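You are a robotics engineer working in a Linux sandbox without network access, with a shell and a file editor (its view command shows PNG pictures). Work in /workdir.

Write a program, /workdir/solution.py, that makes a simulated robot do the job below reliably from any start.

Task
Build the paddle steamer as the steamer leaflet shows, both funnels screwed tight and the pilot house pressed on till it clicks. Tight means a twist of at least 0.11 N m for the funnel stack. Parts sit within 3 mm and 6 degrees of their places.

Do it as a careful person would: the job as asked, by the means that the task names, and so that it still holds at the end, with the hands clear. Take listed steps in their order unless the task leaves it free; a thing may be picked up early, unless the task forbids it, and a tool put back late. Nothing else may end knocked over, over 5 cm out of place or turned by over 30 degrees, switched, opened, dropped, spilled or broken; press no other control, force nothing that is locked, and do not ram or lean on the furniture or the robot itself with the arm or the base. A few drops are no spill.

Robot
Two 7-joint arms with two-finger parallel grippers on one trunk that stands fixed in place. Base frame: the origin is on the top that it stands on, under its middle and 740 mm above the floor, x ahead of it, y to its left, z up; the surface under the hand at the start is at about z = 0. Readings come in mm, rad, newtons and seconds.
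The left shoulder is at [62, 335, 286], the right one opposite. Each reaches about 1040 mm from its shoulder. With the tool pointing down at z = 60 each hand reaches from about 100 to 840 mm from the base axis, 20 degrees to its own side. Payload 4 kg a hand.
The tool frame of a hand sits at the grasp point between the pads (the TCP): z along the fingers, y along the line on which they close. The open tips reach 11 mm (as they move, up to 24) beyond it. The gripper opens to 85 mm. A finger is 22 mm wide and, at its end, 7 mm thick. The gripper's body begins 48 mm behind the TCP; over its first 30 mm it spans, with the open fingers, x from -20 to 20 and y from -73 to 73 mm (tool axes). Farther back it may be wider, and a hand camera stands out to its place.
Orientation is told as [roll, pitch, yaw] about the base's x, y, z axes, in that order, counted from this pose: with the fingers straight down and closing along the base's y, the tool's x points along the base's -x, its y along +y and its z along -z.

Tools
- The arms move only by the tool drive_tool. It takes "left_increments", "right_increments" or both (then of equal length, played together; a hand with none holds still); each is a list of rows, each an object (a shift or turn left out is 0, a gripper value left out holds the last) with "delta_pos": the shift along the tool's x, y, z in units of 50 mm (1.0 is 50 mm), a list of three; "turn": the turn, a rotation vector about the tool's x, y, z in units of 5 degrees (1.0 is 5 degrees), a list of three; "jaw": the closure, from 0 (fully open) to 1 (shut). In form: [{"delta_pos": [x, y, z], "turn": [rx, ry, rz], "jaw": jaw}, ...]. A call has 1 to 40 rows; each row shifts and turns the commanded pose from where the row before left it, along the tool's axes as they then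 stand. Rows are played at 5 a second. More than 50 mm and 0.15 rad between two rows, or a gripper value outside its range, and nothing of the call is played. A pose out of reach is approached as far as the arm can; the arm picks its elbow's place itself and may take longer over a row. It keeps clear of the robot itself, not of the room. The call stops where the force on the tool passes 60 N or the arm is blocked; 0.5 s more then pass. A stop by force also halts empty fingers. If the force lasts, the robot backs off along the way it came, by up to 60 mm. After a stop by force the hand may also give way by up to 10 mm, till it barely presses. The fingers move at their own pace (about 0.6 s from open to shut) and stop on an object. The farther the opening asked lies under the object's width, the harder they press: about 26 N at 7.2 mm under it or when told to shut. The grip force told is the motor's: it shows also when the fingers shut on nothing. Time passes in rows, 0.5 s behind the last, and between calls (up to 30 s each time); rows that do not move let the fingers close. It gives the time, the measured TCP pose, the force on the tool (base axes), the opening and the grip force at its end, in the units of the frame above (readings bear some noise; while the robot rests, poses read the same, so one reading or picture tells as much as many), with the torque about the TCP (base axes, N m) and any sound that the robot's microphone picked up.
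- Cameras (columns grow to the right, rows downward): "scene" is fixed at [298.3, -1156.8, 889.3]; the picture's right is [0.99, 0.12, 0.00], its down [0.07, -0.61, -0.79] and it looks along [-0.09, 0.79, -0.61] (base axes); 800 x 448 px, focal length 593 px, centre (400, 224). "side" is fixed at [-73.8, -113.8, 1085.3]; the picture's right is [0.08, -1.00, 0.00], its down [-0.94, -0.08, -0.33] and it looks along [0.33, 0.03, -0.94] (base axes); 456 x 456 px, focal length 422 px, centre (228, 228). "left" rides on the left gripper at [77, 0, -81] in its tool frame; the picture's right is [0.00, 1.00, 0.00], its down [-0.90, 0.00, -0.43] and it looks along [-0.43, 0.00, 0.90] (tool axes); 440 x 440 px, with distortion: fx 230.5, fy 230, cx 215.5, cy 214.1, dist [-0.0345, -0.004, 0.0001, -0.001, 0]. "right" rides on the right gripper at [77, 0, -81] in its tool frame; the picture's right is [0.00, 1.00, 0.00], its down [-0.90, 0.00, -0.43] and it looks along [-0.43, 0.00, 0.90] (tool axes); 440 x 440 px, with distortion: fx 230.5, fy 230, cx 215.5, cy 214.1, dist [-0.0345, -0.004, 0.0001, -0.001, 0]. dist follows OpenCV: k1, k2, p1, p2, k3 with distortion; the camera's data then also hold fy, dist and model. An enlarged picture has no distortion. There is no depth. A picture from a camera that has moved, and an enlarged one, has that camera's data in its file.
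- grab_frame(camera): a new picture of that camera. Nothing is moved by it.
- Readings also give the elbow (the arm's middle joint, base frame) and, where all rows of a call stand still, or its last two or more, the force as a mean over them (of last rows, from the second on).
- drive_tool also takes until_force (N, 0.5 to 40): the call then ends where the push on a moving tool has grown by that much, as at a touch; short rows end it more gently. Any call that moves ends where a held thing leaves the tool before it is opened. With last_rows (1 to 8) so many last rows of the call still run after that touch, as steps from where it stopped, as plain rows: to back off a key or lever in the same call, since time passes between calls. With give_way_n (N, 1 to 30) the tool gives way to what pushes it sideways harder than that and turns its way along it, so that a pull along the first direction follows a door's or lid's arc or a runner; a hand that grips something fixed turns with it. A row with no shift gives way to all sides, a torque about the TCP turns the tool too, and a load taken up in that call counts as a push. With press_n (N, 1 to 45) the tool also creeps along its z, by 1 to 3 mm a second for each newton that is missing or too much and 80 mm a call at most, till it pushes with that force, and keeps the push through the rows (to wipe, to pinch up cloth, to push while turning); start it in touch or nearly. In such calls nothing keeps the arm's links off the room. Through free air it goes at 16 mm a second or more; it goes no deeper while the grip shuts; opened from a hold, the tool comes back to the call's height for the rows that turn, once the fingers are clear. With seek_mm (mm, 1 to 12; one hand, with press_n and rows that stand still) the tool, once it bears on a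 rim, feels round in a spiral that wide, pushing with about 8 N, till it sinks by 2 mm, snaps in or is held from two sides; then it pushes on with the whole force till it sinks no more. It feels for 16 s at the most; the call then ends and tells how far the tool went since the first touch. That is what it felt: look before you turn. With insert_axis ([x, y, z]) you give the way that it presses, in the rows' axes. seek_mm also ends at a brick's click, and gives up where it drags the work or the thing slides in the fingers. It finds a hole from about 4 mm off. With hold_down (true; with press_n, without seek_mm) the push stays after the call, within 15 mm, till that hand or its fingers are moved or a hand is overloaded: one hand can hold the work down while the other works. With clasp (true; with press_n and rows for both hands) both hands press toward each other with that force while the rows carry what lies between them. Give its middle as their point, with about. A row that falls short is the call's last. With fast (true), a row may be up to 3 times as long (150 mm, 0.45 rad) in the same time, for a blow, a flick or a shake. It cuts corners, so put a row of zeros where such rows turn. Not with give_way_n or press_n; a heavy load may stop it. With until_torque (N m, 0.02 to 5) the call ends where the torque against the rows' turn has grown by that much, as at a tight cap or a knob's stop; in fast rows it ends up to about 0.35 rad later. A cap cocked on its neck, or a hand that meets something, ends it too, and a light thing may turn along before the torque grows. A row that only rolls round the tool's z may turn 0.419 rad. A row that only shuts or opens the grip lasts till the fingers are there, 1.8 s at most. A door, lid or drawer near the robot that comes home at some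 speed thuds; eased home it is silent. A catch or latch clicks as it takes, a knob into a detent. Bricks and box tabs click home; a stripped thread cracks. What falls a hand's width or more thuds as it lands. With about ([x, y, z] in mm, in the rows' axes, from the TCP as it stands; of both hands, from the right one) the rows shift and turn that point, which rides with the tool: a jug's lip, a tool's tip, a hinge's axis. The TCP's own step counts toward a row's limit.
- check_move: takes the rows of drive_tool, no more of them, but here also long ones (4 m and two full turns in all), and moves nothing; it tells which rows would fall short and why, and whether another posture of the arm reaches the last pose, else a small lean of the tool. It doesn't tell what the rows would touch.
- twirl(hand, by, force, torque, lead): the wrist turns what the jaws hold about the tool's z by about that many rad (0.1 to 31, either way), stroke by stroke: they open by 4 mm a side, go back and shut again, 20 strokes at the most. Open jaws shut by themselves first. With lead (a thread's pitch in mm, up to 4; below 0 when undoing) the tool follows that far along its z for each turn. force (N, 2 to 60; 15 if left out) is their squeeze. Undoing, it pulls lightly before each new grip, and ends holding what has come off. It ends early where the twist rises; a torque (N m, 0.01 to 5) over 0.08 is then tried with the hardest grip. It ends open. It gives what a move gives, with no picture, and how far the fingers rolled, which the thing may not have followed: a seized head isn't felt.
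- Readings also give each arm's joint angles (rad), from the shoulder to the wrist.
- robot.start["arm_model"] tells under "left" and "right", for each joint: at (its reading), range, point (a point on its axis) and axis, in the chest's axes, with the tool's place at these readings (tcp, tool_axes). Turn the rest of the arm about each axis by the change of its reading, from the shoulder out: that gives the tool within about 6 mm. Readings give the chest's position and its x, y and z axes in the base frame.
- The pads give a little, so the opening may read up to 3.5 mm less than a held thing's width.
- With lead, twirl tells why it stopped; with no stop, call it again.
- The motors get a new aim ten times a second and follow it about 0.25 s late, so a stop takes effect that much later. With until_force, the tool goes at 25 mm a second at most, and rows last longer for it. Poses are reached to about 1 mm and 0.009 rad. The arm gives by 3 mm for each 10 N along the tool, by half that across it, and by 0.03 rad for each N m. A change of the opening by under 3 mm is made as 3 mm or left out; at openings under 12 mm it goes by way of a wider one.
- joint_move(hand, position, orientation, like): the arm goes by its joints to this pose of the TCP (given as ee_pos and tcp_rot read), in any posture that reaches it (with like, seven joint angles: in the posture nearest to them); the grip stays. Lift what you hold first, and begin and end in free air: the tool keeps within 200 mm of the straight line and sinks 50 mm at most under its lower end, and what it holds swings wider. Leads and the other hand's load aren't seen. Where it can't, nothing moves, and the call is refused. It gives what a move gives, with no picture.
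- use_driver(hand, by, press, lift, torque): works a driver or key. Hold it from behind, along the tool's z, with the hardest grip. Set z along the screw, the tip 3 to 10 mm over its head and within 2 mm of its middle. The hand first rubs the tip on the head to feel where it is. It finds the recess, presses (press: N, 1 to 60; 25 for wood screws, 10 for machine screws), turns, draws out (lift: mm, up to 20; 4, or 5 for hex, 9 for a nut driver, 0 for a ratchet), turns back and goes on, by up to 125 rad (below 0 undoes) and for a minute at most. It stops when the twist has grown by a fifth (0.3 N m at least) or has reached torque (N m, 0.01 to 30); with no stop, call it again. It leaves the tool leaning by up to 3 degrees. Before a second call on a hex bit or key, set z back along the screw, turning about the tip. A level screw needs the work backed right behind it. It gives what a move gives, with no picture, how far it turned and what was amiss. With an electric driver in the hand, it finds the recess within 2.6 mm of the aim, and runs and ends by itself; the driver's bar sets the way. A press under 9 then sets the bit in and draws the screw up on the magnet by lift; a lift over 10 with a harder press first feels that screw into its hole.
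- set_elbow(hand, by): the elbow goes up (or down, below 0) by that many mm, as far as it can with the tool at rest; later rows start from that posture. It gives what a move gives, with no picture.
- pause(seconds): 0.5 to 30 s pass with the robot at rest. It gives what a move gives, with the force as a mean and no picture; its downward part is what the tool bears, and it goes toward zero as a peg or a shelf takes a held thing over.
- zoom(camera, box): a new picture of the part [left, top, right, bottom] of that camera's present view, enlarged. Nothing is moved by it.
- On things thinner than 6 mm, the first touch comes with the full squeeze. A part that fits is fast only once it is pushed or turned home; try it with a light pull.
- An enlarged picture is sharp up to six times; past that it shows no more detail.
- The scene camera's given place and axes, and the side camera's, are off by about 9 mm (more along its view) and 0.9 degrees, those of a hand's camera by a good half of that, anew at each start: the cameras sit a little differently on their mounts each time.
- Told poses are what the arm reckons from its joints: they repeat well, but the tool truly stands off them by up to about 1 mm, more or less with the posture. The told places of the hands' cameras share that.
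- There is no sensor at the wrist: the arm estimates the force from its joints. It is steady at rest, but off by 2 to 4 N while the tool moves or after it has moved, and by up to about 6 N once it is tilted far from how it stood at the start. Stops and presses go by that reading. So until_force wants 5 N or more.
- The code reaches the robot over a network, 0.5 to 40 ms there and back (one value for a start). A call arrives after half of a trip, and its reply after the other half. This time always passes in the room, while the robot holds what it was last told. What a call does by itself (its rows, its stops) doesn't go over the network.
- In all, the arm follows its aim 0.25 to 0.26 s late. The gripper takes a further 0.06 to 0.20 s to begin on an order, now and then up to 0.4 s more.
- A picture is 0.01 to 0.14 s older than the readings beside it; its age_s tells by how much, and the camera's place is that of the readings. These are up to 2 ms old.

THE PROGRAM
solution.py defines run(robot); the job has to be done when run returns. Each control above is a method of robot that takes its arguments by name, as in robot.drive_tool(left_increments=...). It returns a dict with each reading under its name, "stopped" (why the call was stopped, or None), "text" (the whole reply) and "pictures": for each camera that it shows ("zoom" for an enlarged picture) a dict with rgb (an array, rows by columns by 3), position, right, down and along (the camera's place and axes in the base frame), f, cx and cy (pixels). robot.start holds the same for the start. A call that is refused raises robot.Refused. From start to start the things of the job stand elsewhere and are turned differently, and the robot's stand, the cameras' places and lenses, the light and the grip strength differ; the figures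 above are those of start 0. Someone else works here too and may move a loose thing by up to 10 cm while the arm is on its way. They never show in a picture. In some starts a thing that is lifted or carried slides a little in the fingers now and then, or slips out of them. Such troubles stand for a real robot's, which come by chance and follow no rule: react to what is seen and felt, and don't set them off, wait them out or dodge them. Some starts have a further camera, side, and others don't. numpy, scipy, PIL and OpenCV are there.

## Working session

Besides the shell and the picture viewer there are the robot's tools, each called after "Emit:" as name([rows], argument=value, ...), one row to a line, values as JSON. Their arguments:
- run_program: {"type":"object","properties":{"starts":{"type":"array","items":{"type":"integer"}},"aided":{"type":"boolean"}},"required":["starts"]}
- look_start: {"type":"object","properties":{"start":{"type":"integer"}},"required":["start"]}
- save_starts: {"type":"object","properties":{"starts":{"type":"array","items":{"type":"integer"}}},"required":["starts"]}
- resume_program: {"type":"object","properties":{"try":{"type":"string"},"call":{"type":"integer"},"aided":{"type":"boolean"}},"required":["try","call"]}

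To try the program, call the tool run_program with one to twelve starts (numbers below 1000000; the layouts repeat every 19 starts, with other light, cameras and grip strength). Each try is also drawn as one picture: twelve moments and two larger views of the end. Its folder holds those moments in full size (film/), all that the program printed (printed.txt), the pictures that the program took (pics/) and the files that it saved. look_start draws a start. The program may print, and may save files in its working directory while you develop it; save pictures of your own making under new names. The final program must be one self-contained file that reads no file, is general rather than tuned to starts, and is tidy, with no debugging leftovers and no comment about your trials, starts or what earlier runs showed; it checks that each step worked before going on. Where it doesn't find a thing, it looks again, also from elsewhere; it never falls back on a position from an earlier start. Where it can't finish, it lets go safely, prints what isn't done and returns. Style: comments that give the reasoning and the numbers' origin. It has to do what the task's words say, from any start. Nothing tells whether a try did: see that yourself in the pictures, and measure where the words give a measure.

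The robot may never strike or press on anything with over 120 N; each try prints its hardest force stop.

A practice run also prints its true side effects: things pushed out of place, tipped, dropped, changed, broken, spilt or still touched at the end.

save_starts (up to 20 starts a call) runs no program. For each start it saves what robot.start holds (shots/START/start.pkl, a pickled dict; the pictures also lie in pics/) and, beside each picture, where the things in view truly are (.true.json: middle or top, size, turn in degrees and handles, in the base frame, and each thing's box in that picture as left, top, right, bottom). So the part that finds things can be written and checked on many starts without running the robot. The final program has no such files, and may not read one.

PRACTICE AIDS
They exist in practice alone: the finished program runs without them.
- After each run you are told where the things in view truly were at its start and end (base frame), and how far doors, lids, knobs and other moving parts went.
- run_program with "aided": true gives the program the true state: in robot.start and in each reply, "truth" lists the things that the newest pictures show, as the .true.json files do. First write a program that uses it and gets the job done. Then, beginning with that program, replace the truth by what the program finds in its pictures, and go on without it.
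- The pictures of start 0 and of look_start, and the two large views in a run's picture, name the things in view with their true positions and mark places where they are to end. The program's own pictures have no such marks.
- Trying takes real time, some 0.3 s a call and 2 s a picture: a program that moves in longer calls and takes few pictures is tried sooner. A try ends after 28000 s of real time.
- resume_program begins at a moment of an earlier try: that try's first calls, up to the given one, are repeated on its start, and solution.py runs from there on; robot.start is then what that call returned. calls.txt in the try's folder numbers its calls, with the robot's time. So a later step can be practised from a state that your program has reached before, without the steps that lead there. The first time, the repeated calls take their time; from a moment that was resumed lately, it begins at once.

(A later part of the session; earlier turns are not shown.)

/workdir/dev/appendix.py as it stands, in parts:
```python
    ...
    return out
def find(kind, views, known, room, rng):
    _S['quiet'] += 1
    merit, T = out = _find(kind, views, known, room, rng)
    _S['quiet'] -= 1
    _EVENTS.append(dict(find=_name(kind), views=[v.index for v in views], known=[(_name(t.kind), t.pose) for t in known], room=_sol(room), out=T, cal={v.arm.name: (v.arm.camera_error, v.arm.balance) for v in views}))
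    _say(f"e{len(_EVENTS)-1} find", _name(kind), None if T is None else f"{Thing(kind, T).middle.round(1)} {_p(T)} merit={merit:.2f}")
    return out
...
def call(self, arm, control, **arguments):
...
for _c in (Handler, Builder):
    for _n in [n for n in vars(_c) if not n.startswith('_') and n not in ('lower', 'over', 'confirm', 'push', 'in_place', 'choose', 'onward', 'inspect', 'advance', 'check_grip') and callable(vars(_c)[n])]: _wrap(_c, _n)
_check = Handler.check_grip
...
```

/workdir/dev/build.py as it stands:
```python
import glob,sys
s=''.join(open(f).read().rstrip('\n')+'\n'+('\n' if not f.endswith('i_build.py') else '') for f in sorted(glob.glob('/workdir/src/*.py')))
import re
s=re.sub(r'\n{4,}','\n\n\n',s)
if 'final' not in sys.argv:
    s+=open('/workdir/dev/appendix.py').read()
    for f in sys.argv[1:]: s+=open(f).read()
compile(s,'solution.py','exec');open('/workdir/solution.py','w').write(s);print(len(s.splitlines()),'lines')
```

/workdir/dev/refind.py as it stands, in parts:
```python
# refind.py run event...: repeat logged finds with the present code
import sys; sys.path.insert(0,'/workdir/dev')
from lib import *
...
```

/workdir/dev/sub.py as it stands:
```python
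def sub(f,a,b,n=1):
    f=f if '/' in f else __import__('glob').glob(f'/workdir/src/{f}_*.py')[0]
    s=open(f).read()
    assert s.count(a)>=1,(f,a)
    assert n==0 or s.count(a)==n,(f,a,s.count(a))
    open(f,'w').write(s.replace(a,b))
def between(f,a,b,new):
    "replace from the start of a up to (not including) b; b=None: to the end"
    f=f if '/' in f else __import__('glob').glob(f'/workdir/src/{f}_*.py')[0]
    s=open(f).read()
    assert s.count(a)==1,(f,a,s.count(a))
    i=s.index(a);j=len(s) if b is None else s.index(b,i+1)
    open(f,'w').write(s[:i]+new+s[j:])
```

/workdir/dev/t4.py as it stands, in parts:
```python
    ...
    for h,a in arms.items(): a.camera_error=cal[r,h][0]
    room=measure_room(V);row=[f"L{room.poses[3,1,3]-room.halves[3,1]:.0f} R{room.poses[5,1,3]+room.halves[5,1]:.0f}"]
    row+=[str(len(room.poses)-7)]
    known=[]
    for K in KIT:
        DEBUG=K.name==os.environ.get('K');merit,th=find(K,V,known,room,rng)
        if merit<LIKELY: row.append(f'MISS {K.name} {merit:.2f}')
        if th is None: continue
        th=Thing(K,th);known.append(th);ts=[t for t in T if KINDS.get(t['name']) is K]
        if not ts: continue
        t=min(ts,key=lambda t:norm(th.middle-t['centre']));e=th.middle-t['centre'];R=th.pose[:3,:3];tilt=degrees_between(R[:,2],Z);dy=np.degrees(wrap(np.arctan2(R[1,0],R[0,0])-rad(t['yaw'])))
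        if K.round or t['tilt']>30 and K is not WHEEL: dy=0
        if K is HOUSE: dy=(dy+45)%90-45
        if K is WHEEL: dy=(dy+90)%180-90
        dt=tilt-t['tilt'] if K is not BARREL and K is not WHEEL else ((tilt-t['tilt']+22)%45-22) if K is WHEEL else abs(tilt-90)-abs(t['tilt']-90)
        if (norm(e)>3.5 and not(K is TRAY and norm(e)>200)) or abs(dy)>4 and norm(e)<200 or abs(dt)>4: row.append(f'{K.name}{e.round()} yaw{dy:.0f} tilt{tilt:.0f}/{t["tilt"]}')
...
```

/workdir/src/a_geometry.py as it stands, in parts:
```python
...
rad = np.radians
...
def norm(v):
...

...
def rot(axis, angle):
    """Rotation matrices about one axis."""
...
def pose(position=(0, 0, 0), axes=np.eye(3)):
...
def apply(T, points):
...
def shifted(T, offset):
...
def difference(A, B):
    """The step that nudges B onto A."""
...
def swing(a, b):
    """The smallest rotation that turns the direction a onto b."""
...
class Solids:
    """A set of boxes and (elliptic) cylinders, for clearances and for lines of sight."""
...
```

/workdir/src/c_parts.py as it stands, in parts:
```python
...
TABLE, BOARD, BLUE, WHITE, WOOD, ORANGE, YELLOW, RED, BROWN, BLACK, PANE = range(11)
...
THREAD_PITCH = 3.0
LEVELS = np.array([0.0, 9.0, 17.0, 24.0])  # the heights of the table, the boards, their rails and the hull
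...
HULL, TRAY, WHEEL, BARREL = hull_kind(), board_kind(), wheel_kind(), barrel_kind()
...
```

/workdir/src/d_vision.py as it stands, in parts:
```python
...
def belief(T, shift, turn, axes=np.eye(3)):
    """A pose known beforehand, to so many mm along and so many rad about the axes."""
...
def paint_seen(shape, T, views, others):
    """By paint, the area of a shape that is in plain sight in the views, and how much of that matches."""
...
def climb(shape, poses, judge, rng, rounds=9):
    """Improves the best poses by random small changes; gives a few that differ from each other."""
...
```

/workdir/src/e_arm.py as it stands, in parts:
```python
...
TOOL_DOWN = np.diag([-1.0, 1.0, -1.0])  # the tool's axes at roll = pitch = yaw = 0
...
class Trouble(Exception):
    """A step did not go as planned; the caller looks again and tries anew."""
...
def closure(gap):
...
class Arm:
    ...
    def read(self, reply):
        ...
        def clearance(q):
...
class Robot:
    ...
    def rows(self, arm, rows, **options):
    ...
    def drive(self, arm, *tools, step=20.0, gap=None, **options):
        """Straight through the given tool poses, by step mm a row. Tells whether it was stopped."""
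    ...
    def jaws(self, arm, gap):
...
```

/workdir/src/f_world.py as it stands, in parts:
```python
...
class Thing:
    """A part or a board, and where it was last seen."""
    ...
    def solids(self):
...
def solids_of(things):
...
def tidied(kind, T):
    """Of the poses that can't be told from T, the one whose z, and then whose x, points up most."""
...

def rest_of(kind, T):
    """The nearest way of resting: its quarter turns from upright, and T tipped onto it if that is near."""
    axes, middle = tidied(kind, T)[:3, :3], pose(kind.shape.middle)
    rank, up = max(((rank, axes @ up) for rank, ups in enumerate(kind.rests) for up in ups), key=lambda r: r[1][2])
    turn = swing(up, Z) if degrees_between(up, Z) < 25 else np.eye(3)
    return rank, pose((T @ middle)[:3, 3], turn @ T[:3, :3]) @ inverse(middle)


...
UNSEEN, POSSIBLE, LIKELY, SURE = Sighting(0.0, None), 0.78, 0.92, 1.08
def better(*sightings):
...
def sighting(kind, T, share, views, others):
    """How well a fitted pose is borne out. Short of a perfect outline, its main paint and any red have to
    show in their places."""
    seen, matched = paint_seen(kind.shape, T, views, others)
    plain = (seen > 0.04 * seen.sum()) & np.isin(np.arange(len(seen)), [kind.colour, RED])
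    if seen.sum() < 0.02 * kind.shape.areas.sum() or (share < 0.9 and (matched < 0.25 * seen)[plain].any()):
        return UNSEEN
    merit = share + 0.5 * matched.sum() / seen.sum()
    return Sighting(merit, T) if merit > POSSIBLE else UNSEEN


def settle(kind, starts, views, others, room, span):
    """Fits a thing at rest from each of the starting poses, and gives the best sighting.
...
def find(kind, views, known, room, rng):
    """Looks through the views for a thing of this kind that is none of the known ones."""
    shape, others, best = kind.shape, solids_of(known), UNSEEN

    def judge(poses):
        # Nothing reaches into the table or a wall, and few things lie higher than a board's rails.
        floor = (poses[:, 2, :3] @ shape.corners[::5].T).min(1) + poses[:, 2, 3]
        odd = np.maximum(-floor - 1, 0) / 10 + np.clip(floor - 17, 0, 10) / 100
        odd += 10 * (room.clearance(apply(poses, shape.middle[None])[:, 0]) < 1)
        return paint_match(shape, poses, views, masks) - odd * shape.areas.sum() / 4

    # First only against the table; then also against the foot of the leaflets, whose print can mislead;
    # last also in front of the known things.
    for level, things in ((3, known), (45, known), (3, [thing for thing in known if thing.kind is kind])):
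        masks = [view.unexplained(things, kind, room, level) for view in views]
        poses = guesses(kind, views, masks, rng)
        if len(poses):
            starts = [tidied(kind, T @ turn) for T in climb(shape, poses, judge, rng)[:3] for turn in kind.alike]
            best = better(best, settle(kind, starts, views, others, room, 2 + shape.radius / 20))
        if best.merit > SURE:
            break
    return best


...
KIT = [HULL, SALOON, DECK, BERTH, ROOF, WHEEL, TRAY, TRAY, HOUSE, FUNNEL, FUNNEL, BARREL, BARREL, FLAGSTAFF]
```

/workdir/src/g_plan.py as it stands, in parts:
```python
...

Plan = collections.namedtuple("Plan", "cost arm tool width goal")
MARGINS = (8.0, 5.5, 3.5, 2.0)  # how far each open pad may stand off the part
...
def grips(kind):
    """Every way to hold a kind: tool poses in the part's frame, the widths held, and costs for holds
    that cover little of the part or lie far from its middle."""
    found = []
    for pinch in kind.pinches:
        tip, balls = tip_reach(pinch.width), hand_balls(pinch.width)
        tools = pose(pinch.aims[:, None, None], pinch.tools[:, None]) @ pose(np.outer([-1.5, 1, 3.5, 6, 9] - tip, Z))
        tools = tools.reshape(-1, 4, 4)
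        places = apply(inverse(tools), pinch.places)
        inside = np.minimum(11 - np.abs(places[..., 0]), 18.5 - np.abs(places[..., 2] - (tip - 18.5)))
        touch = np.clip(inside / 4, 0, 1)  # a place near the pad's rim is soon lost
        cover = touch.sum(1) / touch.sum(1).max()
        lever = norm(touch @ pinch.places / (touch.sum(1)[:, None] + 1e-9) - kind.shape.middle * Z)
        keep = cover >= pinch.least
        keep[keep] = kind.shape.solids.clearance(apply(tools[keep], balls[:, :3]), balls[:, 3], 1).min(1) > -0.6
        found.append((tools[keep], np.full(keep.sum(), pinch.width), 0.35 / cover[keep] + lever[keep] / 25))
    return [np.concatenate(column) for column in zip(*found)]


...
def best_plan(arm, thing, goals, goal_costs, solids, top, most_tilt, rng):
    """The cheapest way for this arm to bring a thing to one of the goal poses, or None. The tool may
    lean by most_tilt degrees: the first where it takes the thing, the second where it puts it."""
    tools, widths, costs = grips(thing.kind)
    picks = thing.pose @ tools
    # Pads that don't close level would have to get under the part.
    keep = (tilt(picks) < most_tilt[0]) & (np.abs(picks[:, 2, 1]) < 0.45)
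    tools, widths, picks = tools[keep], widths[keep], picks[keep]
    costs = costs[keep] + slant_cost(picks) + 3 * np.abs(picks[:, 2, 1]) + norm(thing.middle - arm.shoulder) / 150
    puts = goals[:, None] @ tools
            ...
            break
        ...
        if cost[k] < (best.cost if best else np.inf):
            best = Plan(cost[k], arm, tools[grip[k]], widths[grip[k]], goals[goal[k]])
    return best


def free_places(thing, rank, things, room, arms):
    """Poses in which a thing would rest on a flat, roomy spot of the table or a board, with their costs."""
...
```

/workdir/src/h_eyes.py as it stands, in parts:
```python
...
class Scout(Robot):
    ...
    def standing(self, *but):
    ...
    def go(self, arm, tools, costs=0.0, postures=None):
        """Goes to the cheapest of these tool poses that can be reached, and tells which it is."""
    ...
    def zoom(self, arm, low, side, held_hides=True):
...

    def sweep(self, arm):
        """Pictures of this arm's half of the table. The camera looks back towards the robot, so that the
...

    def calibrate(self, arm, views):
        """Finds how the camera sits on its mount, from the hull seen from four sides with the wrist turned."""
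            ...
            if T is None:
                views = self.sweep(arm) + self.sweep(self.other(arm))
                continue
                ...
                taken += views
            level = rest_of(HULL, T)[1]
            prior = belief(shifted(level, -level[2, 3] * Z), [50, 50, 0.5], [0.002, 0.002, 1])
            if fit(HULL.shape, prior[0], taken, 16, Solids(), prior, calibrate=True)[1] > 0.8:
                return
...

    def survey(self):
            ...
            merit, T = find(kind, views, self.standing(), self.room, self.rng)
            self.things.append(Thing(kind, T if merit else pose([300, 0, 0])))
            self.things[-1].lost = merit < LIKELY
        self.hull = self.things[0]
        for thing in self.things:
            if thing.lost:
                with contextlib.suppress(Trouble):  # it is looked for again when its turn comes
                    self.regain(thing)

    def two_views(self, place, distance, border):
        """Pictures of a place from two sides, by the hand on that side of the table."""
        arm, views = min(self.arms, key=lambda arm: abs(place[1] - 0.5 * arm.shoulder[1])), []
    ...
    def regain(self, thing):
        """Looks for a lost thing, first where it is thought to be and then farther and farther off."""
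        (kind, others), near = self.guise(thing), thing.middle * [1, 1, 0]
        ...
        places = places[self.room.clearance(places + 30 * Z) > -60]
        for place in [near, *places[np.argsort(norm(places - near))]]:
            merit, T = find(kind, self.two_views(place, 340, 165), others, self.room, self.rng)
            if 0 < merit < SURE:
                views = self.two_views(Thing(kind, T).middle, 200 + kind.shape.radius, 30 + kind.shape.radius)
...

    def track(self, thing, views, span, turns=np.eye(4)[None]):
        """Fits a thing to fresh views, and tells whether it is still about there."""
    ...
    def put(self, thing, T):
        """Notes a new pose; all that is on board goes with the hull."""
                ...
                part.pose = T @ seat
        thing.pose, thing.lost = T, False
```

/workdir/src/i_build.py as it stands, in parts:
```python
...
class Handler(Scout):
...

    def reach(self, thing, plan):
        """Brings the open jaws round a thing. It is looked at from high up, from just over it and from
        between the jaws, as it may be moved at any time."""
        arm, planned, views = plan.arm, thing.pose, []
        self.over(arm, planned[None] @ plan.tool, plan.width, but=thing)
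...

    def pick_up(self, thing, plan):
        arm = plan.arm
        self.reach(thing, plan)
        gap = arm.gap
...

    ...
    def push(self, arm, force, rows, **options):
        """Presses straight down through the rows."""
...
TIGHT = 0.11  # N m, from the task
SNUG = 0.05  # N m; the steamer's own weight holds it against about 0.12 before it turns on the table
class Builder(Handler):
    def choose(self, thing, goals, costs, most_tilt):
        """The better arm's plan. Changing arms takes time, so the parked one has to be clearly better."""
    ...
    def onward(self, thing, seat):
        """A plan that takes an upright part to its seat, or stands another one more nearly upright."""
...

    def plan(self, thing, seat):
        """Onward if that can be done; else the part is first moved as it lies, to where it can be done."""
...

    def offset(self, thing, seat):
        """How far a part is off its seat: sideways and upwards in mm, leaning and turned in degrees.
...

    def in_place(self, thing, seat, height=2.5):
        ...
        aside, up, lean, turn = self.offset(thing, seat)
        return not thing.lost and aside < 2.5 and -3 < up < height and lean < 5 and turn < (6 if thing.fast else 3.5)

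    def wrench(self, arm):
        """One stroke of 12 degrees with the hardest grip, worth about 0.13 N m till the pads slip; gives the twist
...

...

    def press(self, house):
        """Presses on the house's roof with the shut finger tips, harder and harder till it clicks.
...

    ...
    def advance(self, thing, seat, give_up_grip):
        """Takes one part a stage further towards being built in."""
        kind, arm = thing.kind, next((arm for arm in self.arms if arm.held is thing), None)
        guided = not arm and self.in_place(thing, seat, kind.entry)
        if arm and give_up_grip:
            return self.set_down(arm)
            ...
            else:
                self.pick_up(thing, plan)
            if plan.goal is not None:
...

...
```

```bash
cd /workdir && cat > /tmp/p.py <<'E'
import sys; sys.path.insert(0,'/workdir/dev')
from sub import *
sub('f','''    show in their places."""
    seen, matched = paint_seen(kind.shape, T, views, others)
    plain = (seen > 0.04 * seen.sum()) & np.isin(np.arange(len(seen)), [kind.colour, RED])
    if seen.sum() < 0.02 * kind.shape.areas.sum() or (share < 0.9 and (matched < 0.25 * seen)[plain].any()):
        return UNSEEN
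''','''    show in their places; a narrow band or a flag blurs into what is behind it, so little is asked of those."""
    seen, matched = paint_seen(kind.shape, T, views, others)
    wrong = any(seen[paint] > 0.04 * seen.sum() and matched[paint] < least * seen[paint]
                for paint, least in ((kind.colour, 0.25), (RED, 0.1)))
    if seen.sum() < 0.02 * kind.shape.areas.sum() or (share < 0.9 and wrong):
        return UNSEEN
''')
sub('f','''def find(kind, views''','''def plausible(kind, T, views, others, room):
    """A part that is mostly hidden, shows none of its red or hangs in the air could be fitted to much else."""
    shape = kind.shape
    seen, matched = paint_seen(shape, T, views, others)
    return (seen.sum() > 0.45 * paint_seen(shape, T, views, Solids())[0].sum()
            and (matched[RED] > 0.005 * seen.sum() or RED not in shape.colours)
            and (room + others).clearance(apply(T, shape.corners)).min() < 12)


def find(kind, views''')
sub('f','''        if len(poses):
            starts = [tidied(kind, T @ turn) for T in climb(shape, poses, judge, rng)[:3] for turn in kind.alike]
            best = better(best, settle(kind, starts, views, others, room, 2 + shape.radius / 20))
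''','''        for T in climb(shape, poses, judge, rng)[:3] if len(poses) else ():
            starts = [tidied(kind, T @ turn) for turn in kind.alike]
            found = settle(kind, starts, views, others, room, 2 + shape.radius / 20)
            if found.merit * 0.985 > best.merit and (not kind.pinches or plausible(kind, found.pose, views, others, room)):
                best = found
''')
sub('h','''        for place in [near, *places[np.argsort(norm(places - near))]]:
            merit, T = find(kind, self.two_views(place, 340, 165), others, self.room, self.rng)
''','''        for place in [near, None, *places[np.argsort(norm(places - near))]]:
            views = self.sweep(*self.arms) if place is None else self.two_views(place, 340, 165)
            merit, T = find(kind, views, others, self.room, self.rng)
''')
sub('h','''"""Looks for a lost thing, first where it is thought to be and then farther and farther off."""''',
 '''"""Looks for a lost thing: where it is thought to be, over the whole table, and then place by place."""''')
between('h','    def sweep(self, arm):','    def calibrate','''    def sweep(self, *arms):
        """Pictures of each arm's half of the table. The camera looks back towards the robot, so that the
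        fingers hide nothing, from stations that are within the free space of any stand."""
        views = []
        for arm in arms:
            for y in (410, 270, 130) if arm.side > 0 else (-370, -235, -100):
                self.go(arm, pose([330, y, 370], rot(Z, np.pi) @ rot(Y, rad([0, 8])) @ TOOL_DOWN), np.array([0, 1]))
                views += [self.zoom(arm, (left, 18), 250) for left in (0, 190)]
        return views

''')
sub('h','self.sweep(arm) + self.sweep(self.other(arm))','self.sweep(arm, self.other(arm))')
sub('h','''            level = rest_of(HULL, T)[1]
            prior = belief(shifted(level, -level[2, 3] * Z), [50, 50, 0.5], [0.002, 0.002, 1])
''','''            prior = belief(on_table(T), [50, 50, 0.5], [0.002, 0.002, 1])
''')
sub('h','''        thing.pose, thing.lost = T, False''','''        thing.pose, thing.lost = on_table(T) if thing.kind is TRAY else T, False''')
sub('h','''            self.things.append(Thing(kind, T if merit else pose([300, 0, 0])))
            self.things[-1].lost = merit < LIKELY
''','''            thing = Thing(kind, pose([300, 0, 0]))
            if merit:
                self.put(thing, T)
            thing.lost = merit < LIKELY
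            self.things.append(thing)
''')
sub('f','''def rest_of(kind, T):''','''def on_table(T):
    """An upright pose, levelled and set on the table."""
    return pose(T[:3, 3] * [1, 1, 0], swing(T[:3, 2], Z) @ T[:3, :3])


def rest_of(kind, T):''')
sub('g','[-1.5, 1, 3.5, 6, 9]','[-1.5, 0, 1, 3.5, 6, 9]')
sub('i','-3 < up < height','-5 < up < height')
between('i','    def wrench(self','    def press(self','''    def wrench(self, arm, start, degrees):
        """One stroke with the hardest grip, worth about 0.01 N m a degree till the pads slip; gives the twist
        that the funnel then bears. The hand pushes meanwhile, so that the table holds the steamer better than the
        pads do. The torque reading drifts as the arm moves, so the twist is taken from its fall when they open."""
        gap = arm.gap
        for _ in range(2):  # the first move after a push sinks by as much as the arm gave
            arm.aim = arm.tool
            self.drive(arm, start)
        self.jaws(arm, 0)
        self.push(arm, 0.27 * arm.squeeze, [{}] * 4 + [{"turn": [0, 0, degrees / 15]}] * 3 + [{}] * 2)
        loaded = arm.moment[2]
        self.rows(arm, [{"jaw": closure(gap)}] + [{}] * 4)
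        arm.aim = arm.tool
        return loaded - arm.moment[2]

    def tighten(self, arm, funnel):
        """Runs the funnel between the jaws down its thread (three turns), and then wrenches it tight, gently at
        first so as not to strip it. The twist is read to about 0.03 N m, so two strokes have to show that much
        more than is asked, or one stroke three times that much."""
        arm.held, twists = None, [0, 0]
        for _ in range(4):
            reply = self.call(arm, "twirl", hand=arm.name, by=31.0, force=15, torque=SNUG, lead=THREAD_PITCH)
            arm.aim = arm.tool
            start = arm.tool @ pose(axes=rot(Z, min(arm.high[6] - 0.7 - arm.joints[6] * arm.roll_sign, 0)))
            for stroke, degrees in enumerate((6, 6, 12, 12, 12, 12) if reply["stopped"] else ()):
                twists.append(self.wrench(arm, start, degrees))
                funnel.fast = max(sorted(twists)[-2] - 0.03, max(twists) - 0.09) > TIGHT
                if funnel.fast:
                    return
                if stroke > 1 and max(twists[-2:]) < SNUG:  # it is still running down
                    break
        funnel.fast = sorted(twists)[-2] > TIGHT

''')
between('i','    def plan(self, thing, seat):','    def offset','''    def shift(self, thing):
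        """Plans that move a part as it lies, each to another place or heading."""
        thing.pose = tidied(thing.kind, thing.pose)
        goals, costs = free_places(thing, rest_of(thing.kind, thing.pose)[0], self.standing(), self.room, self.arms)
        while plan := self.choose(thing, goals, costs, (62, 62)):
            yield plan
            change = difference(goals, plan.goal)
            costs = costs + np.where(norm(change[:, 3:]) < 0.8, np.where(norm(change[:, :3]) < 60, np.inf, 1), 0)

    def plan(self, thing, seat):
        """Onward if that can be done. Else the part is first moved to where it can be done, or a loose part
        that is in the way of the fingers is moved off."""
        thing.pose = start = tidied(thing.kind, thing.pose)
        plan = self.onward(thing, seat)
        if plan:
            return plan
        for plan in itertools.islice(self.shift(thing), 12):
            thing.pose = tidied(thing.kind, plan.goal)
            helps, thing.pose = self.onward(thing, seat), start
            if helps:
                return plan
        gaps = {other: thing.solids.clearance(other.corners, reach=50).min() for other in self.standing(thing)
                if other.kind.pinches and other.seat is None}
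        for other in sorted(gaps, key=gaps.get):
            for plan in self.shift(other) if gaps[other] < 50 else ():
                return plan
        thing.lost = True  # perhaps it was not seen rightly
        raise Trouble(f"there is no room to take hold of the {thing.kind.name}")

''')
sub('g','"cost arm tool width goal"','"cost arm thing tool width goal"')
sub('g','Plan(cost[k], arm, tools','Plan(cost[k], arm, thing, tools')
sub('i','''    def reach(self, thing, plan):''','''    def reach(self, plan):''')
sub('i','''        arm, planned, views = plan.arm, thing.pose, []''','''        arm, thing, planned, views = plan.arm, plan.thing, plan.thing.pose, []''')
sub('i','''    def pick_up(self, thing, plan):
        arm = plan.arm
        self.reach(thing, plan)''','''    def pick_up(self, plan):
        arm, thing = plan.arm, plan.thing
        self.reach(plan)''')
sub('i','self.reach(thing, plan)','self.reach(plan)')
sub('i','self.pick_up(thing, plan)','self.pick_up(plan)')
sub('i','''next((arm for arm in self.arms if arm.held is thing), None)''','''next((arm for arm in self.arms if arm.held), None)''')
sub('i','''        if arm and give_up_grip:''','''        if arm and (give_up_grip or arm.held is not thing):''')
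E
python3 /tmp/p.py && sed -i "s/'inspect', 'advance', 'check_grip')/'inspect', 'advance', 'check_grip', 'shift')/; s/f\"plan {x.arm.name} cost/f\"plan {_name(x.thing.kind)} {x.arm.name} cost/" dev/appendix.py && python3 dev/build.py && (timeout 560 python3 dev/refind.py 020_start12 444 1462 1793 2673 2754 020_start3 458 195 & timeout 500 python3 dev/why.py 020_start3 3 ROOF; wait)
```

```text
2198 lines
hull [266.4 -17.9  54. ] tilt 0.1 yaw -121.0 ; roof [ 380.  -333.1   17.6] tilt 0.1 yaw -94.0 ; board [ 312.4 -373.4   10. ] tilt 0.0 yaw -89.0 ; board [313.5 302.8   9.5] tilt 0.3 yaw 95.0 ; pilot house [ 275.4 -264.6   24.1] tilt 0.0 yaw 124.0 ; funnel [ 202.  -263.    20.1] tilt 90.1 yaw 36.0 ; funnel [ 459.6 -431.8   17.2] tilt 100.5 yaw -6.0 ; flagstaff [ 228.8 -357.4   43.8] tilt 0.1 yaw 27.0 ; 
left 890 posture 400 high 890 room 10 best room 2.2 posture&high 400 best room then -0.6 all 0 tilts []
right 890 posture 784 high 890 room 10 best room 2.2 posture&high 784 best room then 2.2 all 10 tilts [0.]
444 flagstaff was [340. 290.  36.] now [ 184. -283.   44.] tilt0 merit 1.12 7s
1462 flagstaff was [516. 370.  70.] now None 3s
1793 flagstaff was [306.  97.  30.] now None 4s
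2673 flagstaff was [247.  -0.  61.] now None 6s
2754 flagstaff was [352. 108.  73.] now [352. 107.  73.] tilt1 merit 0.91 4s
458 flagstaff was [ 229. -357.   44.] now [ 229. -357.   44.] tilt0 merit 1.32 6s
195 funnel was [ 460. -432.   17.] now [ 460. -432.   17.] tilt100 merit 1.20 5s
```

```bash
cd /workdir && (timeout 570 python3 dev/t4.py 38 39 40 41 42 43 44 45 46 > /tmp/o1 2>&1 & timeout 570 python3 dev/t4.py 47 48 49 50 51 52 53 54 55 56 > /tmp/o2 2>&1; wait); cat /tmp/o1 /tmp/o2 | cut -c1-220
```

```text
38 L-3000 R3000 3 promenade deck[-1. -2. -7.] yaw0 tilt6/0 MISS roof 0.00 MISS pilot house 0.00 61s
39 L-3000 R3000 3 promenade deck[ 1. -1. -4.] yaw0 tilt2/0 roof[ 2. -1. -5.] yaw-0 tilt3/0 funnel[ 1. -4. -6.] yaw0 tilt88/91 61s
40 L-3000 R3000 3 MISS promenade deck 0.00 paddle wheel[ 3.  2. -6.] yaw1 tilt2/0 53s
41 L-3000 R3000 3 saloon block[-1.  4. -3.] yaw-0 tilt1/0 MISS promenade deck 0.00 funnel[ 1. -0. -2.] yaw0 tilt99/103 MISS flagstaff 0.00 70s
42 L-3000 R3000 3 saloon block[ 2.  5. -1.] yaw-0 tilt1/0 promenade deck[ 1.  3. -7.] yaw-2 tilt6/0 paddle wheel[3. 4. 1.] yaw-1 tilt1/0 board[3. 3. 1.] yaw-0 tilt0/0 MISS funnel 0.00 80s
43 L-3000 R3000 3 saloon block[-4.  3. -2.] yaw1 tilt2/0 MISS promenade deck 0.00 MISS roof 0.00 MISS paddle wheel 0.00 MISS board 0.91 MISS pilot house 0.00 flagstaff[-3.  2. -0.] yaw17 tilt0/0 92s
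44 L-3000 R3000 3 promenade deck[-2.  2. -7.] yaw-0 tilt6/0 60s
45 L-3000 R3000 3 saloon block[-0.  4.  0.] yaw0 tilt2/0 promenade deck[-5.  6. -9.] yaw-1 tilt5/0 berth block[-2. -0.  0.] yaw179 tilt7/8 paddle wheel[-0.  4.  0.] yaw-0 tilt0/135 board[ 0.  1. -1.] yaw-180 tilt0/0 funn
47 L-3000 R3000 3 promenade deck[-0. -3. -5.] yaw-0 tilt5/0 MISS roof 0.00 MISS paddle wheel 0.00 board[ 1. -2. -0.] yaw-180 tilt0/0 MISS pilot house 0.00 79s
48 L-3000 R3000 3 promenade deck[-1.  6. -4.] yaw-0 tilt3/0 berth block[-1. -0. -4.] yaw1 tilt3/0 board[-0.  1. -1.] yaw180 tilt0/0 MISS flagstaff 0.00 93s
49 L-3000 R3000 3 MISS promenade deck 0.00 MISS roof 0.00 MISS paddle wheel 0.00 MISS pilot house 0.84 pilot house[-69. 103.   0.] yaw-13 tilt0/0 funnel[-1. -0. -1.] yaw0 tilt96/103 100s
50 L-3000 R3000 3 saloon block[-1.  2. -3.] yaw-0 tilt0/0 MISS promenade deck 0.00 MISS flagstaff 0.00 96s
51 L-3000 R3000 3 promenade deck[-1.  2. -3.] yaw-0 tilt4/0 roof[-0. -1. -4.] yaw-1 tilt23/0 board[-0. -0. -0.] yaw-180 tilt0/0 66s
52 L-3000 R3000 3 MISS promenade deck 0.00 paddle wheel[-0.  3. -2.] yaw-0 tilt1/0 83s
```

```bash
cd /workdir && cat > /tmp/p.py <<'E'
import sys; sys.path.insert(0,'/workdir/dev')
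from sub import *
between('f','def plausible','def find','''def plausible(kind, T, views, others):
    """A part that is mostly hidden, shows none of its red or hangs in the air could be fitted to much else."""
    shape, corners = kind.shape, apply(T, kind.shape.corners)
    seen, matched = paint_seen(shape, T, views, others)
    return (seen.sum() > 0.45 * paint_seen(shape, T, views, Solids())[0].sum()
            and (matched[RED] > 0.005 * seen.sum() or RED not in shape.colours)
            and (corners[:, 2].min() < LEVELS[-1] or others.clearance(corners).min() < 8))


''')
sub('f','plausible(kind, found.pose, views, others, room)','plausible(kind, found.pose, views, others)')
sub('h','''        for thing in self.things:
            if thing.lost:
                with contextlib.suppress(Trouble):  # it is looked for again when its turn comes
                    self.regain(thing)
''','''        for thing in self.things:
            if thing.lost:
                with contextlib.suppress(Trouble):  # it is looked for again when its turn comes
                    self.regain(thing)
            elif thing.kind in KIT[1:KIT.index(TRAY)]:  # only now is it known what they lie on
                self.track(thing, views, 6, thing.kind.alike)
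''')
s=open('/workdir/dev/t4.py').read()
s=s.replace('''    for K in KIT:
        DEBUG=K.name==os.environ.get('K');merit,th=find(K,V,known,room,rng)
        if merit<LIKELY: row.append(f'MISS {K.name} {merit:.2f}')
        if th is None: continue
        th=Thing(K,th);known.append(th);ts=''','''    for K in KIT:
        DEBUG=K.name==os.environ.get('K');merit,th=find(K,V,known,room,rng)
        if merit<LIKELY: row.append(f'MISS {K.name} {merit:.2f}')
        if th is None: continue
        known.append(Thing(K,on_table(th) if K is TRAY else th))
    for th in known:
        K=th.kind
        if K in KIT[1:KIT.index(TRAY)]:
            m,P=settle(K,th.pose@K.alike,V,solids_of(t for t in known if t is not th),room,6)
            if m: th.pose=P
        ts=''').replace('''row=[f"L{room.poses[3,1,3]-room.halves[3,1]:.0f} R{room.poses[5,1,3]+room.halves[5,1]:.0f}"]''','row=[]').replace("row+=[str(len(room.poses)-7)]","")
open('/workdir/dev/t4.py','w').write(s)
E
python3 /tmp/p.py; (timeout 570 python3 dev/t4.py 38 39 40 41 42 43 44 45 46 > /tmp/o1 2>&1 & timeout 570 python3 dev/t4.py 47 48 49 50 51 52 53 54 55 56 > /tmp/o2 2>&1; wait); cat /tmp/o1 /tmp/o2 | cut -c1-220
```

```text
38  59s
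39  61s
40  58s
41 funnel[ 1. -0. -2.] yaw0 tilt98/103 48s
42 MISS funnel 0.00 saloon block[2. 4. 0.] yaw-0 tilt0/0 promenade deck[2. 2. 1.] yaw-1 tilt1/0 paddle wheel[3. 4. 1.] yaw-1 tilt0/0 board[3. 3. 0.] yaw-0 tilt0/0 77s
43  64s
44  63s
45 berth block[-2. -0.  1.] yaw179 tilt6/8 paddle wheel[-0.  4.  0.] yaw-0 tilt0/135 board[0. 1. 0.] yaw-180 tilt0/0 funnel[-1. -1. -1.] yaw0 tilt92/103 66s
46 paddle wheel[1. 1. 2.] yaw2 tilt3/21 59s
47 board[ 1. -2. -0.] yaw-180 tilt0/0 62s
48 MISS flagstaff 0.00 board[ 0.  0. -0.] yaw-180 tilt0/0 90s
49 funnel[-1. -0. -1.] yaw0 tilt96/103 65s
50 promenade deck[-1.  3. -6.] yaw0 tilt0/0 70s
51 board[-1.  0.  0.] yaw-180 tilt0/0 65s
52  72s
53 MISS barrel 0.91 58s
54  39s
```

```bash
cd /workdir && python3 dev/build.py
```

```text
2200 lines
```

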